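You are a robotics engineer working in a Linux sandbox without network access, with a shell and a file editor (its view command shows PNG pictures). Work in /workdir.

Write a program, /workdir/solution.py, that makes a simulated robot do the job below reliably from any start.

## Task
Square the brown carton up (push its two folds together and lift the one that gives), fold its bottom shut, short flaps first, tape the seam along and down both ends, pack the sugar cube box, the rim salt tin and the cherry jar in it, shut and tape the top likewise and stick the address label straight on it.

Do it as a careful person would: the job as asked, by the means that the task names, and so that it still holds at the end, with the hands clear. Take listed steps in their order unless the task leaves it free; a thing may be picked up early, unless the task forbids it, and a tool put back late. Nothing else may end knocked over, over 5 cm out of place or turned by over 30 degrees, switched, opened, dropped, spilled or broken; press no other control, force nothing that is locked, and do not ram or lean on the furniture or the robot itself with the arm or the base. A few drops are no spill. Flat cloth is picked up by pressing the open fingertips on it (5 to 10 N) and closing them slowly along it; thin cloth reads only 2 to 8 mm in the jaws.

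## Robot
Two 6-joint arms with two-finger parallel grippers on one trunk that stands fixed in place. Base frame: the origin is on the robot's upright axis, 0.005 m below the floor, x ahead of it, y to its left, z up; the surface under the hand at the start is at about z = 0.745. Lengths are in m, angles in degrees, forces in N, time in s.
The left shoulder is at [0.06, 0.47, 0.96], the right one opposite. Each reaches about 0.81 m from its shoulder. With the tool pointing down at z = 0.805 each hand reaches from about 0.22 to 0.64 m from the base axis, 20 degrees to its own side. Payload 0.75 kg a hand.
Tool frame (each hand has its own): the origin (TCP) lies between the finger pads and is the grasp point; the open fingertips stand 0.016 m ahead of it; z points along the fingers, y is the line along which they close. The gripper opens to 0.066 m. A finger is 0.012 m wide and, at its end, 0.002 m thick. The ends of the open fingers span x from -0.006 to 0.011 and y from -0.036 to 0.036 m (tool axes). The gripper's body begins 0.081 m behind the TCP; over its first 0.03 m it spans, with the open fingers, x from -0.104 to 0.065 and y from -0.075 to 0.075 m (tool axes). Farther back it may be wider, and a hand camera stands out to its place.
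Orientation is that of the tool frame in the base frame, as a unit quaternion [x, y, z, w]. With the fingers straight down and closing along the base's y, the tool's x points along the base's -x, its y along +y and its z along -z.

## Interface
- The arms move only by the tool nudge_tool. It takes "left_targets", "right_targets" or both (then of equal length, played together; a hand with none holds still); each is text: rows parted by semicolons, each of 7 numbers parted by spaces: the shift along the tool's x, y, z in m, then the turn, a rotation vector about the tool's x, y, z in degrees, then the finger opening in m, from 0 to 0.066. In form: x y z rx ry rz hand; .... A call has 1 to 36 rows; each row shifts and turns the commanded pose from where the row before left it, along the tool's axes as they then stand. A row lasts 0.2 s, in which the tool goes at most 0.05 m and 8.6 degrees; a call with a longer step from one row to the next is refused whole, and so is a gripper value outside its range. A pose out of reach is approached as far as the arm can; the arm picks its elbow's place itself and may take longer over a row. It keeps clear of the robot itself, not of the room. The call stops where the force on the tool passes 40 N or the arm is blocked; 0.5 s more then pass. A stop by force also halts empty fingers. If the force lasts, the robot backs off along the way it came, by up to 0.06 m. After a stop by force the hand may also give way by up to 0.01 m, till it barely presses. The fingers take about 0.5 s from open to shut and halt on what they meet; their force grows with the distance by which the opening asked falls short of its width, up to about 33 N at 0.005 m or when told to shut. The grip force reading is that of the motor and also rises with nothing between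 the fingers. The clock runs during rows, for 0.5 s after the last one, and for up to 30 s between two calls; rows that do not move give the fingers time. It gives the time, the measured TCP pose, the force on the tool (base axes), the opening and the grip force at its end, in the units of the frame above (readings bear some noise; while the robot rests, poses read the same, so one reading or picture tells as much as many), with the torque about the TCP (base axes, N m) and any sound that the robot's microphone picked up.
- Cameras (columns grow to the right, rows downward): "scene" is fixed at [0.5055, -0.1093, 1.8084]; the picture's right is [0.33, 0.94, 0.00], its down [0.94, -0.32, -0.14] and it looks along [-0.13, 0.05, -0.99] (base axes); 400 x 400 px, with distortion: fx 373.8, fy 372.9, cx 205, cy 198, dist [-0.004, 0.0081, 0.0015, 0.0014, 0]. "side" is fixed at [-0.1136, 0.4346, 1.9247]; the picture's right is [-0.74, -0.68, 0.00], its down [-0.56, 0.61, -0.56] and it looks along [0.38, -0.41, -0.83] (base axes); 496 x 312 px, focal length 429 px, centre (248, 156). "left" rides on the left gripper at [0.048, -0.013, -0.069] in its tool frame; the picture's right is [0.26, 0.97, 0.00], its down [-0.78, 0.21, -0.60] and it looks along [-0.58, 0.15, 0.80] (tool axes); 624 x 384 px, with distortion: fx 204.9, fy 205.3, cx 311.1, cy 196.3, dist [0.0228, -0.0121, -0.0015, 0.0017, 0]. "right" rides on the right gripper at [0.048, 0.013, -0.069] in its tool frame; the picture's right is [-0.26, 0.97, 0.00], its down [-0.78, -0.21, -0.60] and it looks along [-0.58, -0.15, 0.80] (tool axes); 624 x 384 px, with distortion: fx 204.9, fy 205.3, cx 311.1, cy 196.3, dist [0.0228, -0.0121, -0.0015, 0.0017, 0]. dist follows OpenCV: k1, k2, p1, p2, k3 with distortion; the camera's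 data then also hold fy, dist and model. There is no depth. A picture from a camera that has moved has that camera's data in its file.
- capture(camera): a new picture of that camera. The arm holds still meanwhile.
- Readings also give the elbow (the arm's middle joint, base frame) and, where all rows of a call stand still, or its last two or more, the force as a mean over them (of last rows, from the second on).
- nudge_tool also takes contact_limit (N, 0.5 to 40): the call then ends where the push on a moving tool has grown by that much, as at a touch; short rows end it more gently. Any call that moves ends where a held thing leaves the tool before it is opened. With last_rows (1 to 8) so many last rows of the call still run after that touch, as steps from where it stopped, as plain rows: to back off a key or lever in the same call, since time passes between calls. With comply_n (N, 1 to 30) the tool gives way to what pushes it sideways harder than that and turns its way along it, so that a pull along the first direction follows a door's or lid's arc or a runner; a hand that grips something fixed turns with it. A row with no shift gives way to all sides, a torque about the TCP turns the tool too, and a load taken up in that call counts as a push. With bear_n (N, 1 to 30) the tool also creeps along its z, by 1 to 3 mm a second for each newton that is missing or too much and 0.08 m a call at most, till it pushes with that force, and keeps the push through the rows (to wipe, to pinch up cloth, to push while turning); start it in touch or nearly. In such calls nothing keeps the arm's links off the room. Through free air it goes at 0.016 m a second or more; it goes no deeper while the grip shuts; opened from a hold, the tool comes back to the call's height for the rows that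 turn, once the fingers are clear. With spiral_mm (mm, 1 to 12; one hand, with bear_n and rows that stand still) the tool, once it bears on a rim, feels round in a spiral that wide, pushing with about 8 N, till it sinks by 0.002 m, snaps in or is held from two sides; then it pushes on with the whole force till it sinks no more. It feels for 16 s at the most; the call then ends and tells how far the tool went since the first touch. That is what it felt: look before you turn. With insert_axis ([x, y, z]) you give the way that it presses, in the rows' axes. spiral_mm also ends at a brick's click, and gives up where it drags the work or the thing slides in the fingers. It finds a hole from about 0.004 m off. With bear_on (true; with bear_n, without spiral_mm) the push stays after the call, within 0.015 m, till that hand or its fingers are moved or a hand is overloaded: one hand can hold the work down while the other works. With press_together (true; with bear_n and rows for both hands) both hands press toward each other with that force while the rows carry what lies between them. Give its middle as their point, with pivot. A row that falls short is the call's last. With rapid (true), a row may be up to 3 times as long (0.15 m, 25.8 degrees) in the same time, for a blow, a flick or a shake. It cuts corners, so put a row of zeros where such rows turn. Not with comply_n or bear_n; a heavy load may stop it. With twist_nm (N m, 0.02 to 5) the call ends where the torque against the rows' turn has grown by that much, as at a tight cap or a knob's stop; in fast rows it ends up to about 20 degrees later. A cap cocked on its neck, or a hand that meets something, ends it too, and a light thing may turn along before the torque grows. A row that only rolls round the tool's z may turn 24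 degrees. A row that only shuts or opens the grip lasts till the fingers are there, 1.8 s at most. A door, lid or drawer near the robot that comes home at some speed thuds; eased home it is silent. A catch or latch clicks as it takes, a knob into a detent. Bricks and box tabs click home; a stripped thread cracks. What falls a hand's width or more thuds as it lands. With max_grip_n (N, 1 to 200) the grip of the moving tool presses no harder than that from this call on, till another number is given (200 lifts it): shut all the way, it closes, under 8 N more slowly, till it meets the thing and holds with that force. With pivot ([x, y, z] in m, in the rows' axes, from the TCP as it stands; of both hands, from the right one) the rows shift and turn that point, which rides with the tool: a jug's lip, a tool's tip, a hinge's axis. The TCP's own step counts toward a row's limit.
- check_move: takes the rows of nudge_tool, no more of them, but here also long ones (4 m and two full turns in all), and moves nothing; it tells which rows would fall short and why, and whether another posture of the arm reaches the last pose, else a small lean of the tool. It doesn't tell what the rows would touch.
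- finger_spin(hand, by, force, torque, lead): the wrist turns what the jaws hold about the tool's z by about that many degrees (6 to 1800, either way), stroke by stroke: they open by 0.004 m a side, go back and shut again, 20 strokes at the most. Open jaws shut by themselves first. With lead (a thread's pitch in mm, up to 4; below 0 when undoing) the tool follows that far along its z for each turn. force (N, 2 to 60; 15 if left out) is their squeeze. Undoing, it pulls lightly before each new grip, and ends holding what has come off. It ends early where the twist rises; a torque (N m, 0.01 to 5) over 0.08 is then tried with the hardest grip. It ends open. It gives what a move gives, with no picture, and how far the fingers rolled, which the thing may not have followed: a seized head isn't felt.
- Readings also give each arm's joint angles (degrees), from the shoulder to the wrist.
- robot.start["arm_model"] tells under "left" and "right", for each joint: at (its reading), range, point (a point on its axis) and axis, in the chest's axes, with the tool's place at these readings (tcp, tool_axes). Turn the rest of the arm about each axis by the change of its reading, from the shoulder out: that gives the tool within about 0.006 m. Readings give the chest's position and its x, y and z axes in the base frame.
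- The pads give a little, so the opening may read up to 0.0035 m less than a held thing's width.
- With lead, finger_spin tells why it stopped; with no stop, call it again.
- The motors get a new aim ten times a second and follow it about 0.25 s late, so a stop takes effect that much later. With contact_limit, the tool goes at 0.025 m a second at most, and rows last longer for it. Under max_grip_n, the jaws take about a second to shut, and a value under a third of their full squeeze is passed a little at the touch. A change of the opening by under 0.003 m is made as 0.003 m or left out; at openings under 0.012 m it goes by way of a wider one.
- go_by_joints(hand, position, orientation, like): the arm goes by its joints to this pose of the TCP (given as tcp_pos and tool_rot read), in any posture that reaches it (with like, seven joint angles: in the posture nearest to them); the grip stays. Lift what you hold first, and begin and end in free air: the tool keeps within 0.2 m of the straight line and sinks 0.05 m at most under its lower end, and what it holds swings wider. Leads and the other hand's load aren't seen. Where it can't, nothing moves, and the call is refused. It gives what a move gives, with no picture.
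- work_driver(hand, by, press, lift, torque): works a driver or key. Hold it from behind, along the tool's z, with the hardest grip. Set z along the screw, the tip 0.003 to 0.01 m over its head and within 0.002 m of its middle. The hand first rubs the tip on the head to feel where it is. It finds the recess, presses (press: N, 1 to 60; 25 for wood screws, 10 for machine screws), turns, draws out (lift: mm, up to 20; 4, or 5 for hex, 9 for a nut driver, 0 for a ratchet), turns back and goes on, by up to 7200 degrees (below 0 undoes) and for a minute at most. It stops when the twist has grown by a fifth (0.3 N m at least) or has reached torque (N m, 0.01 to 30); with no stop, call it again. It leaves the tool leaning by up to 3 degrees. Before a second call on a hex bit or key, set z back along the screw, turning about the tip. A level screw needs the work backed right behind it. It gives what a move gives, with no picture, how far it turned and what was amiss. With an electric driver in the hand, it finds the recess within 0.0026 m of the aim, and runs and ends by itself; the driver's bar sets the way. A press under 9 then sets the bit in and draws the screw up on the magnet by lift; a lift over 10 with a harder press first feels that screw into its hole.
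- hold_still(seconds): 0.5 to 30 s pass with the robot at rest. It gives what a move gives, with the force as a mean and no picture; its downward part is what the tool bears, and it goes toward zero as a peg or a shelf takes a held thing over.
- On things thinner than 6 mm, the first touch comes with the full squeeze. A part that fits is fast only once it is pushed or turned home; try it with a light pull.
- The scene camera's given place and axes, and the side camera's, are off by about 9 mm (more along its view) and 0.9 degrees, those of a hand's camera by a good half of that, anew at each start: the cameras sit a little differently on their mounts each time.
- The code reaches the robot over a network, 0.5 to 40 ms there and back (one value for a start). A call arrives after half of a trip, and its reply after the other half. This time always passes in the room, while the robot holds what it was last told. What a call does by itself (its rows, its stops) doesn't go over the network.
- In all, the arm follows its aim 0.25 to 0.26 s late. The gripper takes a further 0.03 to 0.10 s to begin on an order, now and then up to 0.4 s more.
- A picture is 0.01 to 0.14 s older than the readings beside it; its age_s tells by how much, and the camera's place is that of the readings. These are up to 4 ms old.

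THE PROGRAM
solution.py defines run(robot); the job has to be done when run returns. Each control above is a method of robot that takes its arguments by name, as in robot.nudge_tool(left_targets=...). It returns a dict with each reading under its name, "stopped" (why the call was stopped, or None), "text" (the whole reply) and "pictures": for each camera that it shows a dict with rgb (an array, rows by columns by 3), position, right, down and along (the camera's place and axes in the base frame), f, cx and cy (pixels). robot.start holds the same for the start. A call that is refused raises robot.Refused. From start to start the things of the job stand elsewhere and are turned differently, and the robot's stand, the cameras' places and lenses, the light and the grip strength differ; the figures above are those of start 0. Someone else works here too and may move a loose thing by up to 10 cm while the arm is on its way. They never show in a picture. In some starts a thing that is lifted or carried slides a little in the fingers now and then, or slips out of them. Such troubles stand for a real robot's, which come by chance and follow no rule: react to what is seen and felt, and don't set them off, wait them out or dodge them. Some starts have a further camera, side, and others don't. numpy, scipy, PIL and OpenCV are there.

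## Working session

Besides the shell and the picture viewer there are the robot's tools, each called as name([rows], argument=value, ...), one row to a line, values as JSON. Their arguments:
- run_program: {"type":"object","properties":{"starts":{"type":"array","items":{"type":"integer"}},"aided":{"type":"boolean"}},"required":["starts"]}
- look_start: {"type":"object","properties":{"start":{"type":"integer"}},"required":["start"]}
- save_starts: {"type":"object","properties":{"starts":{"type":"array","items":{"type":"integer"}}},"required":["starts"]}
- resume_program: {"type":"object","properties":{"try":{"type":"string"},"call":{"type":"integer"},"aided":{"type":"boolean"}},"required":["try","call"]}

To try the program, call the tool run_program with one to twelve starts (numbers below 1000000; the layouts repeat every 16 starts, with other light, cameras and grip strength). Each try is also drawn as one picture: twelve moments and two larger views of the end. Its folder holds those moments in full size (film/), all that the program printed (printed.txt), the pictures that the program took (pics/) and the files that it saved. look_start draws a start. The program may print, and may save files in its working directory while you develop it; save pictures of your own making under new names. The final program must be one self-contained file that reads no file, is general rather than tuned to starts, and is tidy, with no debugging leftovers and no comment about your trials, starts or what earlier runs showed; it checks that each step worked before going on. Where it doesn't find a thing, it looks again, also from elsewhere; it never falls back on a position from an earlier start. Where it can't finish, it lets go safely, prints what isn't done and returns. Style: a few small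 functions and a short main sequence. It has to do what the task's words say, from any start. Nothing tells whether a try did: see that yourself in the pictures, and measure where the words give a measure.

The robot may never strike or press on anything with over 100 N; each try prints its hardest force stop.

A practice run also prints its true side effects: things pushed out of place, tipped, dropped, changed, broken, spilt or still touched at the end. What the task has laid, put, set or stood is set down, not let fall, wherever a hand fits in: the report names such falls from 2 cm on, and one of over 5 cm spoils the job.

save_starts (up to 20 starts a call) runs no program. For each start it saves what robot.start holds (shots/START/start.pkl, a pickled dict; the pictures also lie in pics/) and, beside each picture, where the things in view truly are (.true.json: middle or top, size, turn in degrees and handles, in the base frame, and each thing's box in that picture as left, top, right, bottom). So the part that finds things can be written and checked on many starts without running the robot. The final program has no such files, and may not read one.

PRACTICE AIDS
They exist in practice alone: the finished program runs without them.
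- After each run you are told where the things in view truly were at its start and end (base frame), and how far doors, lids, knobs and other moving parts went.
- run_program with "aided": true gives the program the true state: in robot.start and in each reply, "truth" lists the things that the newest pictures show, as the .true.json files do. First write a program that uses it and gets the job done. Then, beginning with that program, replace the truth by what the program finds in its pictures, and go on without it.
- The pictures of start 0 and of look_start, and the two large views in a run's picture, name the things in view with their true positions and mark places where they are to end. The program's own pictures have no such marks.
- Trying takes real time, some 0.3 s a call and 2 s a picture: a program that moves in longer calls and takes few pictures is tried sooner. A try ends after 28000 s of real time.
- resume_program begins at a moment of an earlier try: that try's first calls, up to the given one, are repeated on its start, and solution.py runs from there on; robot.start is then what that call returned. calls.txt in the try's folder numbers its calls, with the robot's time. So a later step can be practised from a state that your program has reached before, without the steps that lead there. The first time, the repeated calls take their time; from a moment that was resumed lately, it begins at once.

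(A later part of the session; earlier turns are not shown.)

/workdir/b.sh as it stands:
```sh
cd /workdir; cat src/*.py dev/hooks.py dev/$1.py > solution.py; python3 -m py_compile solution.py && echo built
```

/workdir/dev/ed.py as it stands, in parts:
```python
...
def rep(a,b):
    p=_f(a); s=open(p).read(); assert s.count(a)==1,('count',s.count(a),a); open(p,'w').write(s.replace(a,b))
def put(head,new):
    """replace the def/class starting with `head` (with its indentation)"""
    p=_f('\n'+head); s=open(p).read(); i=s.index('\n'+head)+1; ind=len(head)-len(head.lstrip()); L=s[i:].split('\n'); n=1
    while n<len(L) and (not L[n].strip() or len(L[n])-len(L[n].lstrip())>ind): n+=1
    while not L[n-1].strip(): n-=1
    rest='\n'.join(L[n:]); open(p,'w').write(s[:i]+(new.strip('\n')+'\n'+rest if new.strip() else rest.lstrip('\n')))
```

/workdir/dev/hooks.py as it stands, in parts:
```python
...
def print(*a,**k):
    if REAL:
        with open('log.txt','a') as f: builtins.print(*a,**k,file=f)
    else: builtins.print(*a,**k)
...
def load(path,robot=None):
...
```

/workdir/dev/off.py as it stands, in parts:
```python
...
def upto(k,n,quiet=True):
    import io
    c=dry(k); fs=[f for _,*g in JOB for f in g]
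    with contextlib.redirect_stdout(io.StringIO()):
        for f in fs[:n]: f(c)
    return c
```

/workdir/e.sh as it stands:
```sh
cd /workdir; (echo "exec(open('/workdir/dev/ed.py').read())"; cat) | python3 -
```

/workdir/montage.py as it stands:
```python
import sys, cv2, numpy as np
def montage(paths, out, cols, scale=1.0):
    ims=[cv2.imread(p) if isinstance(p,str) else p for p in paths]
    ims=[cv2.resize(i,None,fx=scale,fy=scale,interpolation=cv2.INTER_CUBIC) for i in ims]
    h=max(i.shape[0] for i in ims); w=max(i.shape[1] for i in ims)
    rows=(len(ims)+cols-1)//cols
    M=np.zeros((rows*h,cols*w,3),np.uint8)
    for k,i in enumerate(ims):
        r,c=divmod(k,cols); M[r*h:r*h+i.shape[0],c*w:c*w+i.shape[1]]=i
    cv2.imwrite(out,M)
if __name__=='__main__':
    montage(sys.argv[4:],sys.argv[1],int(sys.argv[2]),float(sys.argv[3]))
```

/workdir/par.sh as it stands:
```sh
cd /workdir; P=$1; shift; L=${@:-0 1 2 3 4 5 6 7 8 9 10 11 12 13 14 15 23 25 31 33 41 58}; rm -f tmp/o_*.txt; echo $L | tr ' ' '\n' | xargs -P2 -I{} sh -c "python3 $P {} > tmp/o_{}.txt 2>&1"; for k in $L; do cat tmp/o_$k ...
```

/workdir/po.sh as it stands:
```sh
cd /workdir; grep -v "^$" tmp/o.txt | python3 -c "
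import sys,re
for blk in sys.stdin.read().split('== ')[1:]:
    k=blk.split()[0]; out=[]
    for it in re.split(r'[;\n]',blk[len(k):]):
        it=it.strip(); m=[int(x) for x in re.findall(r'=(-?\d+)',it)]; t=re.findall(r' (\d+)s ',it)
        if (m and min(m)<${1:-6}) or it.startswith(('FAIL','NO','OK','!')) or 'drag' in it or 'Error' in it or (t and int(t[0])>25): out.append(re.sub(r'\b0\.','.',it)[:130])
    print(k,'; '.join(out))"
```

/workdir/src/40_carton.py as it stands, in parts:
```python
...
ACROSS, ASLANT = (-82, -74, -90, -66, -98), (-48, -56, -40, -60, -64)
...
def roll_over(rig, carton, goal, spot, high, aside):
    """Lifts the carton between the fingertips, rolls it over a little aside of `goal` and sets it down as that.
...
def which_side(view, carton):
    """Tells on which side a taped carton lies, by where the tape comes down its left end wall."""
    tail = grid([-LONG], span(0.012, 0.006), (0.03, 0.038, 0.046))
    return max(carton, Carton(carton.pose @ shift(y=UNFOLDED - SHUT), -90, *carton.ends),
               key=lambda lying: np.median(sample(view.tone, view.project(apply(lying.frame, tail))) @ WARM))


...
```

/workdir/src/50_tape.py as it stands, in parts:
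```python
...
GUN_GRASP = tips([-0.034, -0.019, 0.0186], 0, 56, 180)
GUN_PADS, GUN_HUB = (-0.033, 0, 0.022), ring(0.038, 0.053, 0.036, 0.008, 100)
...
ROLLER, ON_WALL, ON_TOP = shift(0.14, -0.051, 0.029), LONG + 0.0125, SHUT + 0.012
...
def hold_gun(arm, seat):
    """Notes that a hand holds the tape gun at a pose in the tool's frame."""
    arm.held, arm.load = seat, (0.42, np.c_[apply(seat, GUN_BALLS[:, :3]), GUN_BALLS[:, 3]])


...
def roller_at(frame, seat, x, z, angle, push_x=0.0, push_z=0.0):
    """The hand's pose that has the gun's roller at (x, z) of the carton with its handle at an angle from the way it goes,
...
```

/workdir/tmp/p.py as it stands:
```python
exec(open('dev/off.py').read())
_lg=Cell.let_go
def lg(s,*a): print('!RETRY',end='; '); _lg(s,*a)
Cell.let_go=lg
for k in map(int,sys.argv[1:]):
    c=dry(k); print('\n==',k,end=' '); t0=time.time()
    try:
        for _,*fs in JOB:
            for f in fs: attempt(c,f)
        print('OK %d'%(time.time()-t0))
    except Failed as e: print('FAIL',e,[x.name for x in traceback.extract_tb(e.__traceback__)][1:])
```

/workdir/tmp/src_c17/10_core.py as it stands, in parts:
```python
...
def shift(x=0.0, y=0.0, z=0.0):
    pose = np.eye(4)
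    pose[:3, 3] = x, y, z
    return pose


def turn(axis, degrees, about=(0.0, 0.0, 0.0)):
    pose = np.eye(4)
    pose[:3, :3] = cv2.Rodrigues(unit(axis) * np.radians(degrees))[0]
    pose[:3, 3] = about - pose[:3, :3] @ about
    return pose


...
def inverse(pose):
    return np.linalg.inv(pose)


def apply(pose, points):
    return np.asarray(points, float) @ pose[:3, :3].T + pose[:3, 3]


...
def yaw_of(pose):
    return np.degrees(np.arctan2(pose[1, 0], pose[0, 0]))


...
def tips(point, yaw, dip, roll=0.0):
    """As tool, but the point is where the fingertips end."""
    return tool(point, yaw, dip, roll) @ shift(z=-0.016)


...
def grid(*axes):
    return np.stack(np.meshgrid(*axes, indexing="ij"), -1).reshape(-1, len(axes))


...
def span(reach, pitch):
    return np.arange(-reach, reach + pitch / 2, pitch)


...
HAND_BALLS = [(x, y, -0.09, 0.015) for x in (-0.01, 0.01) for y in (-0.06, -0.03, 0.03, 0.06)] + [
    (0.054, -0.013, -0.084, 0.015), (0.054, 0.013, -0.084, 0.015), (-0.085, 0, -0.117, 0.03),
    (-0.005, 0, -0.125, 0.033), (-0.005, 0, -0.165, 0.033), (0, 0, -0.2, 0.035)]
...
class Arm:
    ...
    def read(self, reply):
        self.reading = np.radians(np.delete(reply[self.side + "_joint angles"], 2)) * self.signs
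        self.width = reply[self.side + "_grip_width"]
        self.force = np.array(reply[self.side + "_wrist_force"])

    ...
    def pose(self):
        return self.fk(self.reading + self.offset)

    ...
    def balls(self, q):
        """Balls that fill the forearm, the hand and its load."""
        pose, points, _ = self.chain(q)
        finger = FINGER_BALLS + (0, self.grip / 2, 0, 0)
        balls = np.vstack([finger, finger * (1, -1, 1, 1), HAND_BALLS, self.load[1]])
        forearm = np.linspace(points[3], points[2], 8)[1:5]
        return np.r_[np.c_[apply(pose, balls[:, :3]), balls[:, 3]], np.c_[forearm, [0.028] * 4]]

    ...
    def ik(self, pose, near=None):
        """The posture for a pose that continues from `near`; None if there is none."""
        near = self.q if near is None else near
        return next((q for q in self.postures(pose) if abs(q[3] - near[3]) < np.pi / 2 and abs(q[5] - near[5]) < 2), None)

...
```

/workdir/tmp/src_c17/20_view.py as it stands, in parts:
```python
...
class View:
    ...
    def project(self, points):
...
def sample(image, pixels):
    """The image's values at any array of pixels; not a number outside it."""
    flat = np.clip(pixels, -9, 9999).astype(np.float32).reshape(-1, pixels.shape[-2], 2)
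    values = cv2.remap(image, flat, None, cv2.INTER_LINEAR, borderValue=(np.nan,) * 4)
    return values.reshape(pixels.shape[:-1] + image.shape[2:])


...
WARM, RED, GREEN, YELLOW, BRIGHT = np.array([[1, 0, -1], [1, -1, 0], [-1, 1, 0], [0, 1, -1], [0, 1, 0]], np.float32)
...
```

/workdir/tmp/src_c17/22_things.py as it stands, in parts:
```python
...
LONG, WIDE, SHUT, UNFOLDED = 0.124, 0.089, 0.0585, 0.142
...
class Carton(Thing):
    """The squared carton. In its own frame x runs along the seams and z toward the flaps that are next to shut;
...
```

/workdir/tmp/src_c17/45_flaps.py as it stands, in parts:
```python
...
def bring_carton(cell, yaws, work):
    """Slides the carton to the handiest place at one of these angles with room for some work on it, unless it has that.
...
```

```bash
cd /workdir && sh e.sh <<'E'
rep('''def roll_over(rig, carton, goal, spot, high, aside):''','''def roll_over(rig, carton, goal, spot, high, aside, level=45):''')
rep('''    The end walls are held at a spot (y, z) of the carton, and both hands roll with it."""''','''    The end walls are held at a spot (y, z). Both hands roll with the carton; the left is level at the roll so named."""''')
rep('''        sines = [(frame @ turn(X, -(carton.roll + goal.roll) / 2))[2, 1] for frame in frames]
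        return {left: [tips(apply(frame, middle - half), yaw_of(frame), 8, roll)
                       for frame, roll in zip(frames, np.degrees(np.arcsin(np.clip(sines, -1, 1))))],
''','''        return {left: [tips(apply(frame, middle - half), yaw_of(frame), 8, roll_of(frame @ turn(X, -level)))
                       for frame in frames],
''')
rep('''def heading(yaw, dip=0.0):''','''def roll_of(pose):
    return np.degrees(np.arctan2(pose[2, 1], pose[2, 2]))


def heading(yaw, dip=0.0):''')
rep('''(0, -0.017), 0.02, aside)
                for aside in (0, -0.04) for side in (1, -1) if side * carton.roll >= 0]''','''(0, -0.017), 0.02, aside, level * side)
                for level, aside, side in itertools.product((90, 145), (0, -0.04), (1, -1)) if side * carton.roll >= 0]''')
put('def which_side(','''def which_side(cell, carton):
    """Tells on which side a taped carton lies, by where the tape comes down its left end wall."""
    view = next(view for view in cell.views if view.camera.arm is cell.left)
    tail = grid([-LONG], span(0.012, 0.006), (0.03, 0.038, 0.046))

    def warmth(lying):
        return np.nansum((sample(view.tone, view.project(apply(lying.frame, tail))) - view.camera.card) @ WARM)

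    other = Carton(carton.pose @ shift(y=(UNFOLDED - SHUT) * np.sign(carton.roll)), -carton.roll, *carton.ends)
    return max(carton, other, key=warmth)
''')
rep('''    if carton.roll:
        cell.carton = which_side(cell.views[0], carton)
''','')
rep('''    carton = bring_carton(cell, ACROSS, turn_it_over)
''','''    if cell.carton.roll:
        cell.carton = which_side(cell, cell.carton)
    carton = bring_carton(cell, ACROSS, turn_it_over)
''')
E
cat > tmp/b.py <<'E'
exec(open('dev/off.py').read())
c=upto(2,5); F=c.carton.frame; L,R=c.arms; L.grip=0
for x in (-.03,-.05,-.07):
  for yaw in (-35,-42):
    q=L.ik(F@tips([x,.066,.06],yaw,32,-30)); A=L.balls(q); out=[]
    for droop in (0,22):
        hold_gun(R, inverse(GUN_GRASP) @ turn(Y, droop, GUN_PADS)); R.grip=.02; row=[]
        P=[roller_at(F,R.held,*st) for st in [(0,ON_TOP,80),(-.06,ON_TOP,80),(-0.122, ON_TOP, 80),(-0.13, ON_TOP, 45),(-0.141, 0.064, 25),(-ON_WALL,.015,22),(-0.142,.015, 40),(-0.15, 0, 65),(-0.165, -0.015, 75)]]
        for aside in (0,15,30): a=F@shift(*-0.075*heading(-aside))@inverse(F)@P[8]; P+=[a,shift(z=.06)@a]
        for p in P:
            b=np.vstack([HAND_BALLS,R.load[1]]); B=np.c_[apply(p,b[:,:3]),b[:,3]]; row.append('%d'%(1e3*(np.linalg.norm(A[:,None,:3]-B[:,:3],axis=2)-A[:,3:]-B[:,3]).min()))
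        print(x,yaw,droop,*row)
E
python3 tmp/b.py; grep -o "run_tape [0-9]*s [^;]*" tmp/o.txt | awk '{print $6,$7}' | sort | uniq -c
```

```text
-0.03 -35 0 41 36 24 26 35 46 26 19 20 45 43 31 28 15 13
-0.03 -35 22 41 36 24 26 35 46 26 19 20 45 43 31 28 15 13
-0.03 -42 0 41 38 34 37 45 55 37 30 31 54 52 39 36 22 19
-0.03 -42 22 41 38 34 37 45 55 37 30 31 54 52 39 36 22 19
-0.05 -35 0 54 34 30 25 30 33 19 19 18 33 31 16 15 0 -1
-0.05 -35 22 54 34 30 25 30 33 19 19 18 33 31 16 15 0 -1
-0.05 -42 0 54 34 39 34 41 43 31 31 30 43 42 25 24 7 6
-0.05 -42 22 54 34 39 34 41 43 31 31 30 43 42 25 24 7 6
-0.07 -35 0 69 34 39 24 24 23 18 19 22 23 24 5 6 -13 -10
-0.07 -35 22 69 34 39 24 24 23 18 19 22 23 24 5 6 -13 -10
-0.07 -42 0 69 34 44 34 35 34 30 30 33 35 35 16 17 -2 0
-0.07 -42 22 69 34 44 34 35 34 30 30 33 35 35 16 17 -2 0
     42 118 0]
      1 118 15]
      1 118 30]
```

```bash
cd /workdir && sh par.sh tmp/p.py 10 3 13 4 8 > tmp/o.txt 2>&1; sh po.sh 0 | grep -o "OK.*\|FAIL.*" | tr '\n' ' '; grep -o "roll_over [0-9]*s [^;]*0.017[^;]*" tmp/o.txt | sed 's/.*0.017\]//' | tr '\n' ';'; awk 'length>124' src/*.py; sh b.sh rr
```

```text
OK 121 OK 65 OK 71 OK 48 OK 52  0.02 0 145] base/box=7; 0.02 0 90] box/r15=3 gun/r30=3 gun/r15=8 tin/r15=9; 0.02 0 90] jar/r33=3 feeder/r15=8; 0.02 0 -90] feeder/r30=4 jar/r14=9 base/box=9; 0.02 0 90] jar/r33=4 feeder/box=9;built
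```

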